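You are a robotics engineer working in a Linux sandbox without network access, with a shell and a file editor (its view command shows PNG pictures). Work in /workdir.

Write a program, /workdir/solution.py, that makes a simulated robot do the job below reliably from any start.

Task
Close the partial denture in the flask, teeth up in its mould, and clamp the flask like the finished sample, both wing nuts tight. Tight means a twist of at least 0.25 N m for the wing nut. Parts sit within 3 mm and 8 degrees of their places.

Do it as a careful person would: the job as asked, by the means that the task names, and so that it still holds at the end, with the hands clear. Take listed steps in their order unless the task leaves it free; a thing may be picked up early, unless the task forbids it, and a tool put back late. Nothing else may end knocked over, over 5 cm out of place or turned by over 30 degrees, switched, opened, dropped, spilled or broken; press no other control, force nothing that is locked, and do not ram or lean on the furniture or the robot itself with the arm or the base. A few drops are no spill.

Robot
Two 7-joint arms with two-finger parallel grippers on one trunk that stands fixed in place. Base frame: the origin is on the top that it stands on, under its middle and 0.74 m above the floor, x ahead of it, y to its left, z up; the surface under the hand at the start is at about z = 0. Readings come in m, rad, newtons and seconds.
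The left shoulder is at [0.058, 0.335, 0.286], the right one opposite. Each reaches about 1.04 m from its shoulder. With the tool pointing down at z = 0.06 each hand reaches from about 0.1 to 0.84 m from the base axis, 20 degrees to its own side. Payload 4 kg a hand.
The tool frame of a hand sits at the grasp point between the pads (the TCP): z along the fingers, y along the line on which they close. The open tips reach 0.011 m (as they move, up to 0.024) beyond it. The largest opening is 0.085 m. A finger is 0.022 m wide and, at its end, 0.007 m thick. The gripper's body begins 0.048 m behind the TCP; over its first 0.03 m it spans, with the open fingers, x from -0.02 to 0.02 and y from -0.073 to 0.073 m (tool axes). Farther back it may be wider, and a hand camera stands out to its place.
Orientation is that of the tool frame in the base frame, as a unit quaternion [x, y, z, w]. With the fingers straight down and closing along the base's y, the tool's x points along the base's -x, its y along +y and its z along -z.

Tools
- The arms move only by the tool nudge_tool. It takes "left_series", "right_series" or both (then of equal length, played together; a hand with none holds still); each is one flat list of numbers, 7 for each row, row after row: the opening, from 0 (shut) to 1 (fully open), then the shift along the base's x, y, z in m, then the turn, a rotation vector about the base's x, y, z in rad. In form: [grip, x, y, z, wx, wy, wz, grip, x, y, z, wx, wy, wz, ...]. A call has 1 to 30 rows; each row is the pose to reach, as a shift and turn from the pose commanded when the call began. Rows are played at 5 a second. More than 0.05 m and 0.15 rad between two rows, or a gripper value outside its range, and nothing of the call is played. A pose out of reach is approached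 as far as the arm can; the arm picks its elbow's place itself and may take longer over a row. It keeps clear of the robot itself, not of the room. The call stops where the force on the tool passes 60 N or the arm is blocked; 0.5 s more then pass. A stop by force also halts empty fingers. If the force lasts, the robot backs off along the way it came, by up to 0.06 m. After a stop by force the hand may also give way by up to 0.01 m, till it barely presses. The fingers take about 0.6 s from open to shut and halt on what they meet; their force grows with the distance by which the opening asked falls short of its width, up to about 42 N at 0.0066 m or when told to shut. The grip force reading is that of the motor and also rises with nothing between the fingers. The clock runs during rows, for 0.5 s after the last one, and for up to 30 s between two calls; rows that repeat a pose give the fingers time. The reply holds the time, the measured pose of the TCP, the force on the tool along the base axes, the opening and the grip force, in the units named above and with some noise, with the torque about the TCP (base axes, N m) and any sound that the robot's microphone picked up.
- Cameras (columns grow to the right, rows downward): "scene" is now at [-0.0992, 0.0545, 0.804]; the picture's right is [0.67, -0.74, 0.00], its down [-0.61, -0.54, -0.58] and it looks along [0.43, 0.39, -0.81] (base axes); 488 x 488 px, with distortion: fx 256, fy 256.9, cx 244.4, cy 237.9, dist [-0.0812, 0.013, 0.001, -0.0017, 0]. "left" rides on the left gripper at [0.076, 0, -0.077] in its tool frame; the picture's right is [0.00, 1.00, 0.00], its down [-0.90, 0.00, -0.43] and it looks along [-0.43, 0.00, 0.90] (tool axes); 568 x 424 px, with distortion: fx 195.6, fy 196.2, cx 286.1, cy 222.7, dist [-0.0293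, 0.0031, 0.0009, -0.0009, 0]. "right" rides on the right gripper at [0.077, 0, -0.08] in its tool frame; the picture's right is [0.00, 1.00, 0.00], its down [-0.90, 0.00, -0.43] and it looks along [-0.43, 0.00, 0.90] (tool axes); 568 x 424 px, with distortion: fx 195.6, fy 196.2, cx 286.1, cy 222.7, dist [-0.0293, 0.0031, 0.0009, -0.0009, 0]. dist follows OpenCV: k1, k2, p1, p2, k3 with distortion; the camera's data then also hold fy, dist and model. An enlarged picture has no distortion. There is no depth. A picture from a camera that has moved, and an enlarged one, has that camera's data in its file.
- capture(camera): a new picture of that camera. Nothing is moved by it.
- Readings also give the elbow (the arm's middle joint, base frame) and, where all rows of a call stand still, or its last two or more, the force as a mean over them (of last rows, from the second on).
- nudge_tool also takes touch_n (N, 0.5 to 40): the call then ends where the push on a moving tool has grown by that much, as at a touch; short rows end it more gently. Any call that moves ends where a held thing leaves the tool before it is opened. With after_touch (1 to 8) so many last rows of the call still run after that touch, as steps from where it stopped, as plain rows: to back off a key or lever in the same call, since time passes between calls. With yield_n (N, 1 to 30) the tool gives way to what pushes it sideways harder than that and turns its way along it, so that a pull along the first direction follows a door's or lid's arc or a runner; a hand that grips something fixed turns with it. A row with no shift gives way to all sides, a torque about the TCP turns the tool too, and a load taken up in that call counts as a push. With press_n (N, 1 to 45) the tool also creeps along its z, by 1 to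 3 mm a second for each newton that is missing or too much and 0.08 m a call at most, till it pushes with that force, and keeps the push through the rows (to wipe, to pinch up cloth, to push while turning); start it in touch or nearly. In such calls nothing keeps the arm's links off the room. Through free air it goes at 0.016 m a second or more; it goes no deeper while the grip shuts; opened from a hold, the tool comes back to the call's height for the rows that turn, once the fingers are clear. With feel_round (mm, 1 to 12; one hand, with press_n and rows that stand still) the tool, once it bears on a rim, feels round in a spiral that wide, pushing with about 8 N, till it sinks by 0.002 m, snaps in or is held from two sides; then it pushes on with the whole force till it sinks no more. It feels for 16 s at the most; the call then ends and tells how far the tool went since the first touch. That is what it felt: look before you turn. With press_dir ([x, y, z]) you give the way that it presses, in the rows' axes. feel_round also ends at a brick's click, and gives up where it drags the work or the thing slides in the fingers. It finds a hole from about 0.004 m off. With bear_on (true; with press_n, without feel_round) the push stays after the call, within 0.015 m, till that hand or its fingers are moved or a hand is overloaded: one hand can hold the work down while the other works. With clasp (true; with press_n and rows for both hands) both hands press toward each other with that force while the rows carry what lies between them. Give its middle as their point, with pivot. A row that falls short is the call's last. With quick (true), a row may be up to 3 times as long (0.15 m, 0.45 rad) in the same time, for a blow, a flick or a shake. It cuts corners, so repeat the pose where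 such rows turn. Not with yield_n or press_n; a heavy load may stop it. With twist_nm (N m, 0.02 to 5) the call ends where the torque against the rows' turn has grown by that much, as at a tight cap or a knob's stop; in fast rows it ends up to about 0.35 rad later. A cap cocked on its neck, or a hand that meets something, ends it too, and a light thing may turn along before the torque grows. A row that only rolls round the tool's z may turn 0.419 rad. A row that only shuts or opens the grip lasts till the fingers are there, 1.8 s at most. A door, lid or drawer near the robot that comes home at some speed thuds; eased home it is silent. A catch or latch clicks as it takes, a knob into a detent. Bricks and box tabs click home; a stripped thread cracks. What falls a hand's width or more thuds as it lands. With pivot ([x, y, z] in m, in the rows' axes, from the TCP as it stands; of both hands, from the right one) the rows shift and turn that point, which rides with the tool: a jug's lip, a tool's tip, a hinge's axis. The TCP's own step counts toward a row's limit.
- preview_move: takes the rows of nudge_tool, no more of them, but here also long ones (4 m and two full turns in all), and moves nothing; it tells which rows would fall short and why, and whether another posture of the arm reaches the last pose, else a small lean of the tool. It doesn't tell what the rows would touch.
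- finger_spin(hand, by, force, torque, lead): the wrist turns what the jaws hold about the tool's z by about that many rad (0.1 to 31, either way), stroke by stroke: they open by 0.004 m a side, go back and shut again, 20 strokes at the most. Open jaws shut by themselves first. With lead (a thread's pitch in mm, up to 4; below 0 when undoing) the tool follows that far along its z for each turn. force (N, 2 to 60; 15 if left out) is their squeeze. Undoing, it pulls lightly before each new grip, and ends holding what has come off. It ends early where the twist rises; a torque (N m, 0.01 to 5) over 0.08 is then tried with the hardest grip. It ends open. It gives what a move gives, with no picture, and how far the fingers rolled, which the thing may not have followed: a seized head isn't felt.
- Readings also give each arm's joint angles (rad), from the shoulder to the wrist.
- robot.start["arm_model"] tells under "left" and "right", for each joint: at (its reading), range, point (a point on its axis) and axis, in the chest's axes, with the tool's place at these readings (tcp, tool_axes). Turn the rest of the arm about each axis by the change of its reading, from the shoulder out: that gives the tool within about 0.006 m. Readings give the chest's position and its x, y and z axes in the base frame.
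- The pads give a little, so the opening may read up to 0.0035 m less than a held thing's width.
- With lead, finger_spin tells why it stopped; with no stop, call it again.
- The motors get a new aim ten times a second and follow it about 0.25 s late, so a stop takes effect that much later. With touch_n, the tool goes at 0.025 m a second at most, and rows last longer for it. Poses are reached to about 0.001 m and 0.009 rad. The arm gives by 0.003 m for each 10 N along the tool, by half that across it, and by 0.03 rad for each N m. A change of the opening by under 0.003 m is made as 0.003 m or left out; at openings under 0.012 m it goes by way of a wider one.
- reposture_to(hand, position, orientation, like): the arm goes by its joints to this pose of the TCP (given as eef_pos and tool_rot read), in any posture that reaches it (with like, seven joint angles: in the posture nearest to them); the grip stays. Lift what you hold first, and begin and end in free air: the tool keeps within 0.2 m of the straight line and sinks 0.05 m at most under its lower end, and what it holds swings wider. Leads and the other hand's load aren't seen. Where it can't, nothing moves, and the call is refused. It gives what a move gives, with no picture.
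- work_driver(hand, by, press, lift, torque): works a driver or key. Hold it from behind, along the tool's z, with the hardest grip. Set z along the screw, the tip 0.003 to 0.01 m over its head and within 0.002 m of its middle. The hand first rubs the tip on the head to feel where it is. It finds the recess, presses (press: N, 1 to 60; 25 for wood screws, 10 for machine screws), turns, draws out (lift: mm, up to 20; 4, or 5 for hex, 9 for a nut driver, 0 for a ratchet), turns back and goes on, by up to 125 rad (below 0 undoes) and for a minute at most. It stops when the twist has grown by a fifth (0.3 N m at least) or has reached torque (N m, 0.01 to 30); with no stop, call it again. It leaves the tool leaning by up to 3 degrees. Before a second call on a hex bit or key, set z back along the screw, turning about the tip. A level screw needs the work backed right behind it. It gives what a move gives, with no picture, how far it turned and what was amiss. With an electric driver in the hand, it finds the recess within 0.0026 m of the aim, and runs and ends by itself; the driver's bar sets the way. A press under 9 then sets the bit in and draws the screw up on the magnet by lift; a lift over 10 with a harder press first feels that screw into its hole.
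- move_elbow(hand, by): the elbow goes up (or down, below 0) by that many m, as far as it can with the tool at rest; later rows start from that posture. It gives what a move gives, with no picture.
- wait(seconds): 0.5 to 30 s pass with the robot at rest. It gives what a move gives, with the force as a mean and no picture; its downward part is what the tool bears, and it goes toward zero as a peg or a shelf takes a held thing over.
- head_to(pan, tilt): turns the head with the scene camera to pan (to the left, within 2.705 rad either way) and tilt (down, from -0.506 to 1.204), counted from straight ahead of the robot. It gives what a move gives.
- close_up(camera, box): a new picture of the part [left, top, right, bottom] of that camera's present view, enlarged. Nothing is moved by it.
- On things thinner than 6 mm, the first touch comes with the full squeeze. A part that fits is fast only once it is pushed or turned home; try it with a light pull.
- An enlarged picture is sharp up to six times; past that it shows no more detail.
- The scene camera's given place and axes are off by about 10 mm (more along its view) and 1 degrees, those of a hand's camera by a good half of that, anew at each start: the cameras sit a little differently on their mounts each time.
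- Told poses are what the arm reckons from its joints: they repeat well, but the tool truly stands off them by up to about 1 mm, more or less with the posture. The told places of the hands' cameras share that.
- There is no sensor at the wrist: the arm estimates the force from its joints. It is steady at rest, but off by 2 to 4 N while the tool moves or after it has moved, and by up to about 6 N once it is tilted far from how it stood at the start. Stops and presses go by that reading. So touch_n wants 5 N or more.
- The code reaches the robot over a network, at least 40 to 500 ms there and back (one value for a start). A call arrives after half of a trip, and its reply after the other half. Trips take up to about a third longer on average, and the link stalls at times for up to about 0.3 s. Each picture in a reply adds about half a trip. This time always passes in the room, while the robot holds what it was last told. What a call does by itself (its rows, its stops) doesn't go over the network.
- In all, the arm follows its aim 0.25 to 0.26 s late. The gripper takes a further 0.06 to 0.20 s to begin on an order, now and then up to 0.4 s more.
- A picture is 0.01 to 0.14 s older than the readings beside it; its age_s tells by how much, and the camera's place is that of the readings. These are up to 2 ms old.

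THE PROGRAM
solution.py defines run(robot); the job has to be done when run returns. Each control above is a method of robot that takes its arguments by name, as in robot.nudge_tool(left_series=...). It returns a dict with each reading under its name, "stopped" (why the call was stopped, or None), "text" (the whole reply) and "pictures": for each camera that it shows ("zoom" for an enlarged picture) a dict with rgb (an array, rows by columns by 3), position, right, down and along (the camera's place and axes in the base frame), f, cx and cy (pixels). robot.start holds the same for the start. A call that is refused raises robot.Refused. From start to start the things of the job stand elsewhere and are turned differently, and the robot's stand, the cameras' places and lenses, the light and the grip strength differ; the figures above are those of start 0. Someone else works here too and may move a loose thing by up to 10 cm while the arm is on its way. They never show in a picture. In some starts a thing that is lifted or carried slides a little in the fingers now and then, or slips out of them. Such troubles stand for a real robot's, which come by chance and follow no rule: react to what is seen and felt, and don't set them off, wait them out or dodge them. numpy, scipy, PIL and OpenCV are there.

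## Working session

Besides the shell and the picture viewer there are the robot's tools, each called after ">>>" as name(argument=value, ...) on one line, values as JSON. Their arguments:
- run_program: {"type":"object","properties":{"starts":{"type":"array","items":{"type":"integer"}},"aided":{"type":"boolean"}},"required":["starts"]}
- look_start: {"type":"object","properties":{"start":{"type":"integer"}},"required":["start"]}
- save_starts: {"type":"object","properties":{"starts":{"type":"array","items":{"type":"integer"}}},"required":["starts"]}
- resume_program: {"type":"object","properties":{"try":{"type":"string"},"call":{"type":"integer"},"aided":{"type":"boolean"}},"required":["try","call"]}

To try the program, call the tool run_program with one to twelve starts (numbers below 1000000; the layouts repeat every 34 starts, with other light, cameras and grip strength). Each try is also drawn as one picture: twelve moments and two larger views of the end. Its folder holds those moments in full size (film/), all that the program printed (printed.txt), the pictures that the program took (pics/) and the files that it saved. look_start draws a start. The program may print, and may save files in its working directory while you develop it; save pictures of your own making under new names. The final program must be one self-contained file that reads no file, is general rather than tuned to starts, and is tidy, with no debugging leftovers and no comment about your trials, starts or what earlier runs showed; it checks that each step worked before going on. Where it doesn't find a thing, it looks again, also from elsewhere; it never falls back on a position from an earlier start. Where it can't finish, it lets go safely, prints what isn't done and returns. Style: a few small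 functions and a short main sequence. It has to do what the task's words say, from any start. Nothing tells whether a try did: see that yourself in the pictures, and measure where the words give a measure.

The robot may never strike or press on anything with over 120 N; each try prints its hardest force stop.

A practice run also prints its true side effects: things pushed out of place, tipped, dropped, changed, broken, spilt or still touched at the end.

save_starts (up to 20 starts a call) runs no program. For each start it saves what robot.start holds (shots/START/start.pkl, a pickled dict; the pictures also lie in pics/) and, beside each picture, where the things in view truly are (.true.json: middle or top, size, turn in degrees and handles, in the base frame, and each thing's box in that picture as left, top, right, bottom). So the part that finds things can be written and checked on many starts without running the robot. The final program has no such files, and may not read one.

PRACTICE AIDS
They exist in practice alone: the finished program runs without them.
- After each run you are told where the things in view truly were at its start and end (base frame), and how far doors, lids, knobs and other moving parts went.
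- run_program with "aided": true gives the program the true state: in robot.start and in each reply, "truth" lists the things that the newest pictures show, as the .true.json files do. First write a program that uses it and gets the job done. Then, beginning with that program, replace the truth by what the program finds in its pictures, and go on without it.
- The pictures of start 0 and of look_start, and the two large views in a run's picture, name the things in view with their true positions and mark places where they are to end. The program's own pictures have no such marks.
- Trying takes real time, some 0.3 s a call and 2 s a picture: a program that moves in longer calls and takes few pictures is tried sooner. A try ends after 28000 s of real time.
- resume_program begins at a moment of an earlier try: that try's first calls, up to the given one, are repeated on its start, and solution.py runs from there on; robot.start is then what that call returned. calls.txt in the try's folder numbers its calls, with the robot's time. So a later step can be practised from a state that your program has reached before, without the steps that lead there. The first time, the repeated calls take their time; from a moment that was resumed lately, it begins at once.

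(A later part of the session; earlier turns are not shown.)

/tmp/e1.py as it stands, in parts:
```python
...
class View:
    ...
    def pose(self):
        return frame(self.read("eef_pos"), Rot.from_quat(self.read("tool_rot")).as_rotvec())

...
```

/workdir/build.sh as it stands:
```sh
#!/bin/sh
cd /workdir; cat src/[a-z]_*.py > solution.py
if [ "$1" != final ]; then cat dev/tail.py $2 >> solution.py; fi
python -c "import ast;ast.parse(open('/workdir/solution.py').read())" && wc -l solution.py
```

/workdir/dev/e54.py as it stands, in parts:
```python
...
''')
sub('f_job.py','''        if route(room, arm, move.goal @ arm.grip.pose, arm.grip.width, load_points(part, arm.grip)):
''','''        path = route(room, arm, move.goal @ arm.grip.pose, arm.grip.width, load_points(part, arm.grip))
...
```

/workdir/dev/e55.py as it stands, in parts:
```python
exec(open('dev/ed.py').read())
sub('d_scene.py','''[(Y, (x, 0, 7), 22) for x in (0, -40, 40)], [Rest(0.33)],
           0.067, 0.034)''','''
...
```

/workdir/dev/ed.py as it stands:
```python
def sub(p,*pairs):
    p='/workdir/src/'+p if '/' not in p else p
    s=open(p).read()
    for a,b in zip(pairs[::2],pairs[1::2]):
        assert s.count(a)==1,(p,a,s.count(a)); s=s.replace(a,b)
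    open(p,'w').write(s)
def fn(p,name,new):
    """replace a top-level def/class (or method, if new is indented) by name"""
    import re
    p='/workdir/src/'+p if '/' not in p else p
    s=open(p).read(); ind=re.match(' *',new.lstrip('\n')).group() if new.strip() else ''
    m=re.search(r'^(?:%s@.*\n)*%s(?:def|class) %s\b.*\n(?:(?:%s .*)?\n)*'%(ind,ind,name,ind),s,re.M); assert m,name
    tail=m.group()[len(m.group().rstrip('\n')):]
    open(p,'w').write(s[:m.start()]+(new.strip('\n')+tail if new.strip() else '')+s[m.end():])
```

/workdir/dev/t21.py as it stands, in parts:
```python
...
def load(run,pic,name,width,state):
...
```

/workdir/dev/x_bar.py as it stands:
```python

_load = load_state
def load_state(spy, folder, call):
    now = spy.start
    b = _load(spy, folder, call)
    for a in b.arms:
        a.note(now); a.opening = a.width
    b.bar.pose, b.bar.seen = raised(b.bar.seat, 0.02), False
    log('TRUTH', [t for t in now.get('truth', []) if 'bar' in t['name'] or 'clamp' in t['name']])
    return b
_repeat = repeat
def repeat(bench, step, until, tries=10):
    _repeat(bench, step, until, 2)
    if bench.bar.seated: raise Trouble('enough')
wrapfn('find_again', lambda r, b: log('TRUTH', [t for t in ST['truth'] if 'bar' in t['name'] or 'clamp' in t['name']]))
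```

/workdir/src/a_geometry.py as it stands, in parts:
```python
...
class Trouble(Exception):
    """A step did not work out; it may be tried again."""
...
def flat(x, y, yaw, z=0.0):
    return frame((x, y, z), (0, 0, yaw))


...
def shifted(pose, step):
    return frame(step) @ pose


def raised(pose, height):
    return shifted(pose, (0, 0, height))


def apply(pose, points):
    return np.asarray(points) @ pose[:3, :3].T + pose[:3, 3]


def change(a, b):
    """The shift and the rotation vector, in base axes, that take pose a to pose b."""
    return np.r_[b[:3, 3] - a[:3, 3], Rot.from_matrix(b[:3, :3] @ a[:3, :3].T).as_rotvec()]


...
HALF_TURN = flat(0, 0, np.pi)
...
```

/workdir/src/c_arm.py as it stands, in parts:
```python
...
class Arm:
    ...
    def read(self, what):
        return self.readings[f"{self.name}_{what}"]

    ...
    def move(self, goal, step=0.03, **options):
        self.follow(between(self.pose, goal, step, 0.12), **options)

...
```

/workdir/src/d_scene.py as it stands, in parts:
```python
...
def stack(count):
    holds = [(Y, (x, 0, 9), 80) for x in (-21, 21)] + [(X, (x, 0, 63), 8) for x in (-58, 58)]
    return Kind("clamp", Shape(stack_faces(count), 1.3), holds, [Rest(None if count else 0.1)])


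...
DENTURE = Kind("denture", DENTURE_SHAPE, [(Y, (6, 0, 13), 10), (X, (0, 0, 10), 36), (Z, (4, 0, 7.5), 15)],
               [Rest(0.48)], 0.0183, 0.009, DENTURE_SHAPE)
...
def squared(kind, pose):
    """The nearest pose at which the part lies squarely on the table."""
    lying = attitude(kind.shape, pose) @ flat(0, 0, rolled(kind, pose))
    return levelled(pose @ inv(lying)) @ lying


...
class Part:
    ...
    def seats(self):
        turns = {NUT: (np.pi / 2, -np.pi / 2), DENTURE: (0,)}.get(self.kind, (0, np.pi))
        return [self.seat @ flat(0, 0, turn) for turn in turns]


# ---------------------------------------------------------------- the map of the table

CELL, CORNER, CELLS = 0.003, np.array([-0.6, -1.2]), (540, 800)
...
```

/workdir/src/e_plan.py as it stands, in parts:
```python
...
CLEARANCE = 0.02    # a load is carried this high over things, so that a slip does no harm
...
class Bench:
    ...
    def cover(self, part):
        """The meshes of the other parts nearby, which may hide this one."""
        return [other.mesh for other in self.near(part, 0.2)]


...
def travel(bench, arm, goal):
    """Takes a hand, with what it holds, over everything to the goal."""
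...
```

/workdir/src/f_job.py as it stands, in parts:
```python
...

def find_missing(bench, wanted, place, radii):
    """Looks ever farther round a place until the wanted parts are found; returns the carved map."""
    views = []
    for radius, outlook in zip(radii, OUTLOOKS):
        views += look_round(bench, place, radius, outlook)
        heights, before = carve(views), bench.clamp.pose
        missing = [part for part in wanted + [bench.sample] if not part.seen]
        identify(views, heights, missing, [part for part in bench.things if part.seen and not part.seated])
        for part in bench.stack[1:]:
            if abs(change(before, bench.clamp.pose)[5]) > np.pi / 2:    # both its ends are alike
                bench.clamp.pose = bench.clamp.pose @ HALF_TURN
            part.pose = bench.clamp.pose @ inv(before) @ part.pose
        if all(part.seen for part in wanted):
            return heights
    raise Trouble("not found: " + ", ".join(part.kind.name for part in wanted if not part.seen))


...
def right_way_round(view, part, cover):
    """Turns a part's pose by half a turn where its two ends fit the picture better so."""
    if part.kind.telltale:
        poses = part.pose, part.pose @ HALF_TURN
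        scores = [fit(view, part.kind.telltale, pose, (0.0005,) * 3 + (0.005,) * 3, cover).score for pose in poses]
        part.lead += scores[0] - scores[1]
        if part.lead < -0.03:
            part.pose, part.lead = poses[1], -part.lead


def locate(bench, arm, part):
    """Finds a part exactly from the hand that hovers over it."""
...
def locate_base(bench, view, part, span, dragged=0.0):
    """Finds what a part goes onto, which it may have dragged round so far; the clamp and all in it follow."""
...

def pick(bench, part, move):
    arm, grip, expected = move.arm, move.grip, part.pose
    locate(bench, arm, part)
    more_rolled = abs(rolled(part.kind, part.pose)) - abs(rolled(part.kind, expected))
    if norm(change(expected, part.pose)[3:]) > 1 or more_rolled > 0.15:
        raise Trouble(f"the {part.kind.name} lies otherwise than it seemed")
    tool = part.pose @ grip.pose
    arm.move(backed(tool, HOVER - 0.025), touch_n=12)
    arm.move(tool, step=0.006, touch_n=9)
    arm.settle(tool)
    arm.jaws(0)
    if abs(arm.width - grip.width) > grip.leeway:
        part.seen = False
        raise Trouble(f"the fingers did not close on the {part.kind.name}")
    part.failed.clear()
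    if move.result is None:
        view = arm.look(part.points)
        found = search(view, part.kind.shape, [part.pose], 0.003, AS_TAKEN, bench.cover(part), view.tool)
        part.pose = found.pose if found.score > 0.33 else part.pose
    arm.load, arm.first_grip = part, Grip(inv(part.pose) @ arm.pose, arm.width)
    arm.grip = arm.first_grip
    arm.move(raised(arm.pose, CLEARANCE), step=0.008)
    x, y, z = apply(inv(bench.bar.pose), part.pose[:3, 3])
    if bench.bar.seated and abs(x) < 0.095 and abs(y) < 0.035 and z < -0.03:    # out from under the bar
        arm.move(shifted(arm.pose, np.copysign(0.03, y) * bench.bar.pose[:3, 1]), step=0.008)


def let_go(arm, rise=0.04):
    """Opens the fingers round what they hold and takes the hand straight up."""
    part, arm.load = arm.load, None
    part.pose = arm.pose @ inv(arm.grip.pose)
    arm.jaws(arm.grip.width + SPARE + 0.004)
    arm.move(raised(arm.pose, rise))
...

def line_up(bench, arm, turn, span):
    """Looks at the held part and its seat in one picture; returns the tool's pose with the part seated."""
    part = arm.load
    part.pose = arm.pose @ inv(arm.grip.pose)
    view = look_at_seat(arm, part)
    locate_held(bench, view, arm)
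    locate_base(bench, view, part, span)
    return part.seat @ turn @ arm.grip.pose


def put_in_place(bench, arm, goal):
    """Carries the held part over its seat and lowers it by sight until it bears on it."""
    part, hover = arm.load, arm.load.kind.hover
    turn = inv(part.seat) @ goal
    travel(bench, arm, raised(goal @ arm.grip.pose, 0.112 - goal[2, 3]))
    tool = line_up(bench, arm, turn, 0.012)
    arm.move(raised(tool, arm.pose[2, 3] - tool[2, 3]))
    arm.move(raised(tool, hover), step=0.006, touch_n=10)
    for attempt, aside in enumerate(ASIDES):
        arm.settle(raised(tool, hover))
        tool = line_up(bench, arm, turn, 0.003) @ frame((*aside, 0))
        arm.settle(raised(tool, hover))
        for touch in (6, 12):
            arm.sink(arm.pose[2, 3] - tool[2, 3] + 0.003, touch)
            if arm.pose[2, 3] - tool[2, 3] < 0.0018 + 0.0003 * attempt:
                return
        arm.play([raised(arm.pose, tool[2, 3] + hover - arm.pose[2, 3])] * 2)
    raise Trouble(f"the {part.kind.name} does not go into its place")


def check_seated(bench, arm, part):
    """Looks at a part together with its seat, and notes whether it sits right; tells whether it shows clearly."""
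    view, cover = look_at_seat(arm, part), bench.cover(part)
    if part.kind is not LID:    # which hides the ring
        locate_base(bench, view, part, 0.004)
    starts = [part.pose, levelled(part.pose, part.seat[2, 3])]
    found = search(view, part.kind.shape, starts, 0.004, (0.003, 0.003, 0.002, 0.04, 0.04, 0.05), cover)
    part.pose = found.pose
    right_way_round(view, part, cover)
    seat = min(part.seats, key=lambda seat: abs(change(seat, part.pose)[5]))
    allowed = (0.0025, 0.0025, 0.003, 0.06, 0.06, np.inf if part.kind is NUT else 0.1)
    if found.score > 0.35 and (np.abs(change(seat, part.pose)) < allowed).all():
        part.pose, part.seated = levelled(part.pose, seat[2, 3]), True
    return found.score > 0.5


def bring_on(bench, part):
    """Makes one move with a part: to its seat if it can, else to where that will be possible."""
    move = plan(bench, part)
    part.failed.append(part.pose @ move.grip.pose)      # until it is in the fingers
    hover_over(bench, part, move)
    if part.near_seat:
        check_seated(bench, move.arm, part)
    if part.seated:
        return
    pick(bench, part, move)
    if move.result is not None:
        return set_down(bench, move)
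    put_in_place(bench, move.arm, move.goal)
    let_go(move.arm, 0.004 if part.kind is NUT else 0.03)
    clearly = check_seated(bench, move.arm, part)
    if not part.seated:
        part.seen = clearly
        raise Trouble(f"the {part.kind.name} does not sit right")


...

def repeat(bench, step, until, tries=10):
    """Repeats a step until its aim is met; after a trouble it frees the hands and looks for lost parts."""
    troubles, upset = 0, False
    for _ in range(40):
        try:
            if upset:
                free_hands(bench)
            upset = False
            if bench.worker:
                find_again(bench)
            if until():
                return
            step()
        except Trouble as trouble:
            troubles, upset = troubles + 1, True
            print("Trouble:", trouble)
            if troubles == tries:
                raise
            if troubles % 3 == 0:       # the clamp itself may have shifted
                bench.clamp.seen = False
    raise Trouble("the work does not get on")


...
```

```bash
cd /workdir && grep -v "preview:" runs/061_start2017/log.txt | cut -c1-700 | head -50
```

```text
   0.0 TRUTH [{'name': 'flask clamp', 'centre': [0.453, 0.627, 0.047], 'size': [0.148, 0.08, 0.094], 'yaw': -159.0, 'tilt': 0, 'foot_top_z': [0.0, 0.094]}, {'name': 'pressure bar', 'centre': [0.453, 0.628, 0.087], 'size': [0.142, 0.022, 0.01], 'yaw': 20.0, 'tilt': 11, 'foot_top_z': [0.069, 0.105]}]
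 223.4   at left [452.8 587.2 209.5 | -94.8 0.2 180.0] [-47.  28. -21.  90.  11.  64. 118.] elbow 0.66
 229.1   at left [496.1 622.3 209.9 | -7.1 -0.1 -180.0] [-33.  34.   1.  78.  -1.  68.  42.] elbow 0.64
 233.2   at left [462.3 666.9 210.3 | 80.9 -0.1 -179.9] [-26.  34.  23.  79. -14.  69. -30.] elbow 0.63
 237.4   at left [417.1 635.6 209.9 | 168.2 0.1 180.0] [ -11.   32.   46.   92.  -24.   67. -105.] elbow 0.64
 237.4 ANY1 pressure bar 4 1149 1.12 [453.9 629.1 92.0 | -159.8 -9.3 -173.0] err [ 0.3  0.2 -0.1] yaw 180 tilt 11 (real 246s)
 237.4 TRUTH [{'name': 'flask clamp', 'centre': [0.453, 0.627, 0.047], 'size': [0.148, 0.08, 0.094], 'yaw': -159.0, 'tilt': 0, 'foot_top_z': [0.0, 0.094]}, {'name': 'pressure bar', 'centre': [0.453, 0.628, 0.087], 'size': [0.142, 0.022, 0.01], 'yaw': 20.0, 'tilt': 11, 'foot_top_z': [0.069, 0.105]}]
 237.4 TRUTH [{'name': 'flask clamp', 'centre': [0.453, 0.627, 0.047], 'size': [0.148, 0.08, 0.094], 'yaw': -159.0, 'tilt': 0, 'foot_top_z': [0.0, 0.094]}, {'name': 'pressure bar', 'centre': [0.453, 0.628, 0.087], 'size': [0.142, 0.022, 0.01], 'yaw': 20.0, 'tilt': 11, 'foot_top_z': [0.069, 0.105]}]
 237.4 TRUTH [{'name': 'flask clamp', 'centre': [0.453, 0.627, 0.047], 'size': [0.148, 0.08, 0.094], 'yaw': -159.0, 'tilt': 0, 'foot_top_z': [0.0, 0.094]}, {'name': 'pressure bar', 'centre': [0.453, 0.628, 0.087], 'size': [0.142, 0.022, 0.01], 'yaw': 20.0, 'tilt': 11, 'foot_top_z': [0.069, 0.105]}]
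 237.4 TRUTH [{'name': 'flask clamp', 'centre': [0.453, 0.627, 0.047], 'size': [0.148, 0.08, 0.094], 'yaw': -159.0, 'tilt': 0, 'foot_top_z': [0.0, 0.094]}, {'name': 'pressure bar', 'centre': [0.453, 0.628, 0.087], 'size': [0.142, 0.022, 0.01], 'yaw': 20.0, 'tilt': 11, 'foot_top_z': [0.069, 0.105]}]
 237.4 TRUTH [{'name': 'flask clamp', 'centre': [0.453, 0.627, 0.047], 'size': [0.148, 0.08, 0.094], 'yaw': -159.0, 'tilt': 0, 'foot_top_z': [0.0, 0.094]}, {'name': 'pressure bar', 'centre': [0.453, 0.628, 0.087], 'size': [0.142, 0.022, 0.01], 'yaw': 20.0, 'tilt': 11, 'foot_top_z': [0.069, 0.105]}]
 237.4 TRUTH [{'name': 'flask clamp', 'centre': [0.453, 0.627, 0.047], 'size': [0.148, 0.08, 0.094], 'yaw': -159.0, 'tilt': 0, 'foot_top_z': [0.0, 0.094]}, {'name': 'pressure bar', 'centre': [0.453, 0.628, 0.087], 'size': [0.142, 0.022, 0.01], 'yaw': 20.0, 'tilt': 11, 'foot_top_z': [0.069, 0.105]}]
 237.4 STATE 195
 237.4 MOVE pressure bar left seat w22 r0.56 tw-18 lean-9 -> r0.50 tw-15 [456.3 627.4 67.0 | -158.0 0.0 0.0] (real 262s, previews 6)
 272.2   at left [453.6 638.0 162.9 | 20.5 9.2 173.0] [-37.  41.   6.  75.  -7.  75.  23.] elbow 0.6
 272.2   o023 clamp 0.57 [453.0 627.8 0.0 | 20.5 -0.0 0.1] err [ 0.   0.7 -0. ] yaw 180 tilt 0
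 272.2   o023 sure bar 0.78 [453.5 627.7 83.1 | -159.6 -8.6 6.1] err [1.1 0.5 1.2] yaw 180 tilt 11
 272.2   o024 sure bar 0.79 [453.6 627.6 83.1 | -159.7 -8.6 6.1] err [1.1 0.4 1.2] yaw 180 tilt 11
 279.7   o025 sure bar 0.67 [453.7 627.4 83.2 | -159.4 -9.0 6.1] err [1.2 0.2 1.2] yaw 181 tilt 11
 281.1 LOST
 281.1     reply nudge_tool ['stopped in row 4 (left hand): the held thing left the tool; the commanded pose is now the measured one']
 281.1 PRINT Trouble: the pressure bar slipped out of the fingers
 288.8   at left [451.9 587.7 210.3 | -94.6 -0.0 179.8] [-48.  29. -23.  90.  12.  64. 117.] elbow 0.66
 294.5   at left [493.9 622.5 209.5 | -7.2 0.0 -180.0] [-34.  34.  -1.  79.   0.  68.  41.] elbow 0.64
 298.6   at left [460.3 667.0 210.4 | 80.9 0.0 180.0] [-28.  34.  21.  79. -13.  69. -31.] elbow 0.63
 302.7   at left [415.7 635.3 210.0 | 169.1 0.1 -179.8] [ -12.   31.   45.   91.  -23.   67. -107.] elbow 0.64
 302.7 ANY2 pressure bar 4 1141 1.19 [452.5 625.3 92.0 | -159.6 -9.4 -178.4] err [-0.2 -0.1 -0.1] yaw 180 tilt 10 (real 317s)
 302.7 TRUTH [{'name': 'flask clamp', 'centre': [0.451, 0.625, 0.047], 'size': [0.148, 0.08, 0.094], 'yaw': -159.0, 'tilt': 0, 'foot_top_z': [0.0, 0.094]}, {'name': 'pressure bar', 'centre': [0.452, 0.625, 0.087], 'size': [0.142, 0.022, 0.01], 'yaw': 20.0, 'tilt': 10, 'foot_top_z': [0.07, 0.104]}]
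 302.7 STATE 225
 302.7 MOVE pressure bar left seat w22 r0.54 tw-16 lean-9 -> r0.49 tw-17 [453.0 627.8 67.0 | -159.5 0.0 0.0] (real 331s, previews 13)
 335.0   at left [454.2 628.1 163.5 | 20.6 9.1 178.4] [-33.  39.   6.  78.  -3.  72.  19.] elbow 0.61
 335.0   o026 clamp 0.53 [451.1 624.9 -0.1 | 20.7 0.1 0.1] err [ 0.1 -0.2 -0.1] yaw 180 tilt 0
 335.0   o026 sure bar 0.79 [452.0 624.6 83.1 | -159.5 -8.6 1.2] err [0.6 0.  1.2] yaw 181 tilt 10
 335.0   o027 sure bar 0.82 [452.1 624.6 83.2 | -159.4 -8.6 1.1] err [ 0.8 -0.   1.3] yaw 181 tilt 10
 341.4   o028 sure bar 0.70 [452.0 624.8 83.2 | -159.4 -9.0 1.1] err [0.7 0.1 1.3] yaw 181 tilt 10
 342.8 LOST
 342.8     reply nudge_tool ['stopped in row 4 (left hand): the held thing left the tool; the commanded pose is now the measured one']
 342.8 PRINT Trouble: the pressure bar slipped out of the fingers
 342.8 PRINT Stopped, as the pressure bar slipped out of the fingers. Not done: the pressure bar is not in its place; the wing nut is not in its place; the wing nut is not in its place
 351.0   at left [266.0 613.5 329.7 | 144.1 -0.1 179.7] [-24.   6.  34.  97.  -3.  78. -86.] elbow 0.7
 351.0 END real 349 calls 243 previews 15
```

```bash
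cd /workdir && python - <<'EOF'
exec(open('dev/ed.py').read())
sub('f_job.py','''        for part in bench.stack[1:]:
            if abs(change(before, bench.clamp.pose)[5]) > np.pi / 2:    # both its ends are alike
                bench.clamp.pose = bench.clamp.pose @ HALF_TURN
            part.pose = bench.clamp.pose @ inv(before) @ part.pose
''','''        if bench.clamp in missing and len(bench.stack) > 1:
            follow_clamp(bench, before)
''',
'''def find_missing(bench''','''def follow_clamp(bench, before):
    """Moves the seated parts along with the clamp; as its ends are alike, it is taken to have turned the least."""
    clamp = bench.clamp
    clamp.pose = min((clamp.pose, clamp.pose @ HALF_TURN), key=lambda pose: abs(change(before, pose)[5]))
    for part in bench.stack[1:]:
        part.pose, part.lead = clamp.pose @ inv(before) @ part.pose, 0.0


def find_missing(bench''',
'''    """Turns a part's pose by half a turn where its two ends fit the picture better so."""
''','''    """Whether a part's two ends fit the picture as they were thought to lie; if not, its pose is turned round."""
''',
'''            part.pose, part.lead = poses[1], -part.lead
''','''            part.pose, part.lead = poses[1], -part.lead
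            return False
    return True
''',
'''    locate_base(bench, view, part, span)
    return part.seat''','''    locate_base(bench, view, part, span)
    if part.kind is DENTURE and not right_way_round(view, part.base, bench.cover(part.base)):
        raise Trouble("the mould lies the other way round")
    return part.seat''',
'''    part.failed.clear()
    if move.result is None:''','''    if move.result is None:''',
'''    arm.grip = arm.first_grip
    arm.move(raised(arm.pose, CLEARANCE), step=0.008)
''','''    arm.grip = arm.first_grip


def lift(bench, arm):
    """Takes a gripped part up and clear of the clamp."""
    part, square = arm.load, squared(arm.load.kind, arm.load.pose)
    steps = part.points - apply(square, part.kind.shape.points)
    if np.ptp(steps[:, 2]) > 0.002 and (part.near_seat or (part is bench.bar and part.pose[2, 3] > 0.05)):
        level = shifted(square, (*steps[:, :2].mean(0), steps[:, 2].max()))
        arm.move(level @ arm.grip.pose, step=0.003)     # it may be cocked on a stud or pin: its low side goes first
    arm.move(raised(arm.pose, CLEARANCE), step=0.008)
''',
'''    pick(bench, part, move)
    if move.result is not None:''','''    pick(bench, part, move)
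    lift(bench, move.arm)
    part.failed.clear()
    if move.result is not None:''',
'''# until it is in the fingers''','''# until it is lifted''',
'''def repeat(bench, step, until, tries=10):''','''def repeat(bench, step, until, tries=15):''',
'''    for _ in range(40):
        try:
            if upset''','''    for _ in range(60):
        try:
            if upset''')
EOF
sed -i '/^wrapfn(.find_again/d' dev/x_bar.py; ./build.sh dev dev/x_bar.py
```

```text
2084 solution.py
```

>>> resume_program(try="058_start2017", call=180, aided=true)

```text
start 2017: the program ran to its end; ended at 324 s after 65 calls; force stops 0; side effects: none; picture: runs/062_start2017/film.png
truly, at the start (base frame, m): flask clamp middle [0.457, 0.628, 0.047], turned -158.0 degrees; lower flask half middle [0.515, 0.279, 0.016], turned 166.0 degrees; partial denture middle [0.201, 0.579, 0.008], turned -138.0 degrees; flask ring middle [0.292, 0.689, 0.012], turned 55.0 degrees; flask lid middle [0.371, 0.306, 0.008], turned -77.0 degrees; pressure bar middle [0.333, 0.437, 0.005], turned 62.0 degrees; wing nut middle [0.454, 0.769, 0.009], turned 26.0 degrees; wing nut middle [0.528, 0.417, 0.009], turned 84.0 degrees; folded yellow t-shirt middle [0.352, -0.105, 0.031], turned 91.0 degrees; folded yellow t-shirt middle [0.349, -0.109, 0.01], turned 89.0 degrees
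truly, at the end (base frame, m): flask clamp middle [0.453, 0.627, 0.047], turned -159.0 degrees; lower flask half middle [0.453, 0.628, 0.028], turned -159.0 degrees; flask ring middle [0.452, 0.628, 0.046], turned 21.0 degrees; flask lid middle [0.452, 0.628, 0.06], turned 21.0 degrees; pressure bar middle [0.453, 0.627, 0.072], turned 21.0 degrees; wing nut middle [0.454, 0.769, 0.009], turned 26.0 degrees; wing nut middle [0.528, 0.417, 0.009], turned 84.0 degrees; finished sample middle [0.104, 0.52, 0.049], turned 105.0 degrees; sample sign middle [-0.011, 0.52, 0.081], turned 90.0 degrees; gauze box middle [-0.046, 0.74, 0.03], turned 81.0 degrees
Stopped, as enough. Not done: the wing nut is not in its place; the wing nut is not in its place
```

```bash
cd /workdir && grep -v "preview:" runs/062_start2017/log.txt | cut -c1-200 | head -50
```

```text
   0.0 TRUTH [{'name': 'flask clamp', 'centre': [0.453, 0.627, 0.047], 'size': [0.148, 0.08, 0.094], 'yaw': -159.0, 'tilt': 0, 'foot_top_z': [0.0, 0.094]}, {'name': 'pressure bar', 'centre': [0.453, 0
 223.4   at left [452.8 587.2 209.5 | -94.8 0.2 180.0] [-47.  28. -21.  90.  11.  64. 118.] elbow 0.66
 229.1   at left [496.1 622.3 209.9 | -7.1 -0.1 -180.0] [-33.  34.   1.  78.  -1.  68.  42.] elbow 0.64
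 233.2   at left [462.3 666.9 210.3 | 80.9 -0.1 -179.9] [-26.  34.  23.  79. -14.  69. -30.] elbow 0.63
 237.4   at left [417.6 635.4 210.2 | 168.5 0.1 -179.9] [ -11.   32.   46.   91.  -24.   68. -106.] elbow 0.64
 237.4 ANY1 pressure bar 4 1161 1.12 [454.2 629.1 92.1 | -159.7 -9.5 -171.9] err [0.6 0.2 0.1] yaw 180 tilt 11 (real 43s)
 237.4 STATE 195
 237.4 MOVE pressure bar left seat w22 r0.56 tw-18 lean-10 -> r0.50 tw-15 [456.3 627.4 67.0 | -158.0 0.0 0.0] (real 59s, previews 6)
 273.5   at left [452.7 639.4 162.7 | 20.3 9.4 171.9] [-38.  41.   5.  74.  -8.  76.  24.] elbow 0.6
 273.5   o023 clamp 0.60 [453.2 627.2 -0.0 | 21.3 -0.0 0.1] err [ 0.2  0.1 -0.1] yaw 180 tilt 0
 273.5   o023 sure bar 0.75 [453.5 627.7 83.0 | -159.6 -8.6 6.0] err [1.  0.5 1.1] yaw 180 tilt 11
 273.5   o024 sure bar 0.78 [453.6 627.6 83.2 | -159.6 -8.6 6.0] err [1.1 0.3 1.2] yaw 180 tilt 11
 281.1   o025 sure bar 0.70 [453.6 627.3 83.2 | -159.4 -9.0 6.0] err [1.2 0.1 1.2] yaw 181 tilt 11
 281.1   picked w 0.022
 286.2   at left [455.8 627.2 138.4 | 21.9 -0.6 -179.7] [-32.  34.   7.  92.  -5.  53.  19.] elbow 0.63
 286.2   o026 sure bar 0.74 [455.5 627.1 111.0 | -158.1 -3.6 -0.3] err [0.8 0.2 0.2] yaw 180 tilt 4
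 286.2      held [-0.1 0.1 26.6 | 179.9 0.5 179.9] -> [-0.7 0.2 27.4 | -180.0 4.3 -180.0] err [0.8 0.2 0.2] yaw 180 tilt 4
 286.2   o026 clamp 0.52 [452.7 627.7 -0.2 | 20.7 0.0 0.1] err [-0.3  0.6 -0.3] yaw 180 tilt 0
 290.7   o027 sure bar 0.74 [455.8 627.3 101.3 | -158.6 0.3 -0.1] err [0.8 0.3 0.4] yaw 180 tilt 1
 290.7      held [-0.1 0.1 26.6 | 179.9 0.5 179.9] -> [-0.6 0.1 27.2 | -180.0 4.1 -180.0] err [0.8 0.3 0.4] yaw 180 tilt 1
 290.7   o027 clamp 0.62 [452.8 627.7 -0.1 | 20.7 -0.1 0.1] err [-0.2  0.6 -0.1] yaw 180 tilt 0
 294.6   sank 7.0 of 37.0 True [-0.3, -0.4, -1.0]
 295.9   sank 0.3 of 30.0 True [-2.1, -1.1, -1.1]
 298.8   o028 sure bar 0.74 [455.8 627.8 101.0 | -158.5 0.5 -0.1] err [ 0.7 -0.2  1.2] yaw 180 tilt 1
 298.8      held [-0.1 0.1 26.6 | 179.9 0.5 179.9] -> [-0.7 0.2 27.2 | -180.0 3.9 180.0] err [ 0.7 -0.2  1.2] yaw 180 tilt 1
 298.8   o028 clamp 0.64 [453.0 627.8 0.0 | 20.7 -0.1 0.1] err [ 0.   0.7 -0. ] yaw 180 tilt 0
 302.6   sank 6.2 of 36.9 True [-0.1, -0.2, -1.6]
 303.9   sank 0.5 of 30.7 True [-0.8, -0.3, -0.3]
 306.8   o029 sure bar 0.71 [456.8 629.2 101.7 | -158.3 -0.3 -0.4] err [0.8 0.2 0.9] yaw 181 tilt 0
 306.8      held [-0.1 0.1 26.6 | 179.9 0.5 179.9] -> [-0.7 0.2 26.9 | 179.9 4.0 180.0] err [0.8 0.2 0.9] yaw 181 tilt 0
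 306.8   o029 clamp 0.60 [452.5 627.7 -0.0 | 20.6 -0.1 0.1] err [-0.5  0.6 -0.1] yaw 180 tilt 0
 310.8   sank 7.3 of 36.5 True [-1.1, -1.4, -2.1]
 313.3   sank 25.2 of 29.2 False [-5.3, -0.4, 7.2]
 316.1   o030 clamp 0.60 [452.5 627.9 0.2 | 20.6 0.1 0.2] err [-0.3  0.8  0.2] yaw 180 tilt 0
 316.1   o030 sure bar 0.76 [453.9 627.4 68.0 | -159.0 0.7 0.3] err [0.9 0.4 1.2] yaw 180 tilt 0
 316.1 PRINT Stopped, as enough. Not done: the wing nut is not in its place; the wing nut is not in its place
 324.2   at left [265.6 613.1 329.3 | 143.8 0.0 -179.9] [-22.   6.  36.  97.  -3.  78. -85.] elbow 0.7
 324.2 END real 122 calls 246 previews 9
```

```bash
cd /workdir && python - <<'EOF'
exec(open('dev/ed.py').read())
sub('d_scene.py','''        return [self.seat @ flat(0, 0, turn) for turn in turns]
''','''        return [self.seat @ flat(0, 0, turn) for turn in turns]

    def seat_like(self, pose):
        return min(self.seats, key=lambda seat: abs(change(seat, pose)[5]))
''')
sub('f_job.py','def line_up(bench, arm, turn, span):','def line_up(bench, arm, goal, span):',
'    return part.seat @ turn @ arm.grip.pose','    return part.seat_like(goal) @ arm.grip.pose',
'''    turn = inv(part.seat) @ goal
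    travel(bench, arm, raised(goal @ arm.grip.pose, 0.112 - goal[2, 3]))
    tool = line_up(bench, arm, turn, 0.012)''','''    travel(bench, arm, raised(part.seat_like(goal) @ arm.grip.pose, 0.112 - goal[2, 3]))
    tool = line_up(bench, arm, goal, 0.012)''',
'line_up(bench, arm, turn, 0.003)','line_up(bench, arm, goal, 0.003)',
'    seat = min(part.seats, key=lambda seat: abs(change(seat, part.pose)[5]))','    seat = part.seat_like(part.pose)')
EOF
./build.sh dev dev/x_bar.py; sed -n '/^def pick/,/^def let_go/p' src/f_job.py
```

```text
2086 solution.py
def pick(bench, part, move):
    arm, grip, expected = move.arm, move.grip, part.pose
    locate(bench, arm, part)
    more_rolled = abs(rolled(part.kind, part.pose)) - abs(rolled(part.kind, expected))
    if norm(change(expected, part.pose)[3:]) > 1 or more_rolled > 0.15:
        raise Trouble(f"the {part.kind.name} lies otherwise than it seemed")
    tool = part.pose @ grip.pose
    arm.move(backed(tool, HOVER - 0.025), touch_n=12)
    arm.move(tool, step=0.006, touch_n=9)
    arm.settle(tool)
    arm.jaws(0)
    if abs(arm.width - grip.width) > grip.leeway:
        part.seen = False
        raise Trouble(f"the fingers did not close on the {part.kind.name}")
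    if move.result is None:
        view = arm.look(part.points)
        found = search(view, part.kind.shape, [part.pose], 0.003, AS_TAKEN, bench.cover(part), view.tool)
        part.pose = found.pose if found.score > 0.33 else part.pose
    arm.load, arm.first_grip = part, Grip(inv(part.pose) @ arm.pose, arm.width)
    arm.grip = arm.first_grip


def lift(bench, arm):
    """Takes a gripped part up and clear of the clamp."""
    part, square = arm.load, squared(arm.load.kind, arm.load.pose)
    steps = part.points - apply(square, part.kind.shape.points)
    if np.ptp(steps[:, 2]) > 0.002 and (part.near_seat or (part is bench.bar and part.pose[2, 3] > 0.05)):
        level = shifted(square, (*steps[:, :2].mean(0), steps[:, 2].max()))
        arm.move(level @ arm.grip.pose, step=0.003)     # it may be cocked on a stud or pin: its low side goes first
    arm.move(raised(arm.pose, CLEARANCE), step=0.008)
    x, y, z = apply(inv(bench.bar.pose), part.pose[:3, 3])
    if bench.bar.seated and abs(x) < 0.095 and abs(y) < 0.035 and z < -0.03:    # out from under the bar
        arm.move(shifted(arm.pose, np.copysign(0.03, y) * bench.bar.pose[:3, 1]), step=0.008)


def let_go(arm, rise=0.04):
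```

>>> resume_program(try="058_start2017", call=180, aided=true)

```text
start 2017: the program ran to its end; ended at 306 s after 46 calls; force stops 0; side effects: none; picture: runs/063_start2017/film.png
truly, at the start (base frame, m): flask clamp middle [0.457, 0.628, 0.047], turned -158.0 degrees; lower flask half middle [0.515, 0.279, 0.016], turned 166.0 degrees; partial denture middle [0.201, 0.579, 0.008], turned -138.0 degrees; flask ring middle [0.292, 0.689, 0.012], turned 55.0 degrees; flask lid middle [0.371, 0.306, 0.008], turned -77.0 degrees; pressure bar middle [0.333, 0.437, 0.005], turned 62.0 degrees; wing nut middle [0.454, 0.769, 0.009], turned 26.0 degrees; wing nut middle [0.528, 0.417, 0.009], turned 84.0 degrees; folded yellow t-shirt middle [0.352, -0.105, 0.031], turned 91.0 degrees; folded yellow t-shirt middle [0.349, -0.109, 0.01], turned 89.0 degrees
truly, at the end (base frame, m): flask clamp middle [0.453, 0.627, 0.047], turned -159.0 degrees; lower flask half middle [0.453, 0.628, 0.028], turned -159.0 degrees; flask ring middle [0.452, 0.628, 0.046], turned 21.0 degrees; flask lid middle [0.452, 0.628, 0.06], turned 21.0 degrees; pressure bar middle [0.452, 0.627, 0.072], turned 21.0 degrees; wing nut middle [0.454, 0.769, 0.009], turned 26.0 degrees; wing nut middle [0.528, 0.417, 0.009], turned 84.0 degrees; finished sample middle [0.104, 0.52, 0.049], turned 105.0 degrees; sample sign middle [-0.011, 0.52, 0.081], turned 90.0 degrees
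Stopped, as enough. Not done: the wing nut is not in its place; the wing nut is not in its place
```

```bash
cd /workdir && grep -v "preview:" runs/063_start2017/log.txt | cut -c1-200 | sed -n 12,40p
```

```text
 273.8   o024 sure bar 0.77 [453.6 627.6 83.3 | -159.7 -8.7 6.0] err [1.2 0.4 1.4] yaw 180 tilt 11
 280.5   o025 sure bar 0.65 [453.7 627.6 83.3 | -159.6 -8.8 6.0] err [1.2 0.4 1.4] yaw 180 tilt 11
 280.5   picked w 0.022
 285.6   at left [453.4 627.8 138.4 | 20.5 0.1 -179.9] [-33.  34.   7.  92.  -5.  54.  21.] elbow 0.63
 285.6   o026 sure bar 0.72 [453.0 627.5 111.0 | -159.3 -2.5 0.1] err [1.2 0.6 1.2] yaw 180 tilt 3
 285.6      held [0.0 0.2 26.4 | 179.8 -0.1 -179.7] -> [-0.3 0.2 26.6 | 179.9 1.7 -179.7] err [1.2 0.6 2. ] yaw 180 tilt 3
 285.6   o026 clamp 0.56 [452.8 628.0 0.0 | 20.7 -0.0 0.1] err [-0.2  0.9 -0. ] yaw 180 tilt 0
 290.2   o027 sure bar 0.74 [452.8 627.1 100.2 | -158.9 -1.1 -0.1] err [0.9 0.2 0.4] yaw 180 tilt 1
 290.2      held [0.0 0.2 26.4 | 179.8 -0.1 -179.7] -> [-0.4 0.2 27.4 | 179.9 2.4 -179.7] err [0.9 0.2 0.4] yaw 180 tilt 1
 290.2   o027 clamp 0.59 [452.8 627.7 -0.0 | 20.6 -0.1 0.1] err [-0.2  0.6 -0.1] yaw 180 tilt 0
 295.1   sank 33.4 of 37.0 True [-0.3, -0.8, -0.4]
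 297.4   o028 clamp 0.60 [452.5 627.8 0.2 | 20.6 0.1 0.1] err [-0.3  0.8  0.2] yaw 180 tilt 0
 297.4   o028 sure bar 0.77 [452.9 627.6 67.8 | -159.3 0.5 -0.0] err [0.8 0.6 1. ] yaw 180 tilt 0
 297.4 PRINT Stopped, as enough. Not done: the wing nut is not in its place; the wing nut is not in its place
 305.7   at left [265.7 613.4 330.2 | 143.7 0.0 179.6] [-23.   6.  35.  97.  -3.  78. -85.] elbow 0.7
 305.7 END real 98 calls 227 previews 9
```

```bash
cd /workdir && : > dev/resume.txt; ./build.sh dev; python dev/lint.py
```

```text
2072 solution.py
unused NAMES
long fn find_anyhow 25
long fn take_nut 27
unused local a_move b
unused local a_ident known
unused local a_ident r
lines >120: 21  >130: [1951, 1961, 1976, 1981, 1983, 1984, 1996, 2001, 2002, 2006, 2007, 2008, 2009, 2013, 2014, 2017, 2043, 2054, 2068]
```

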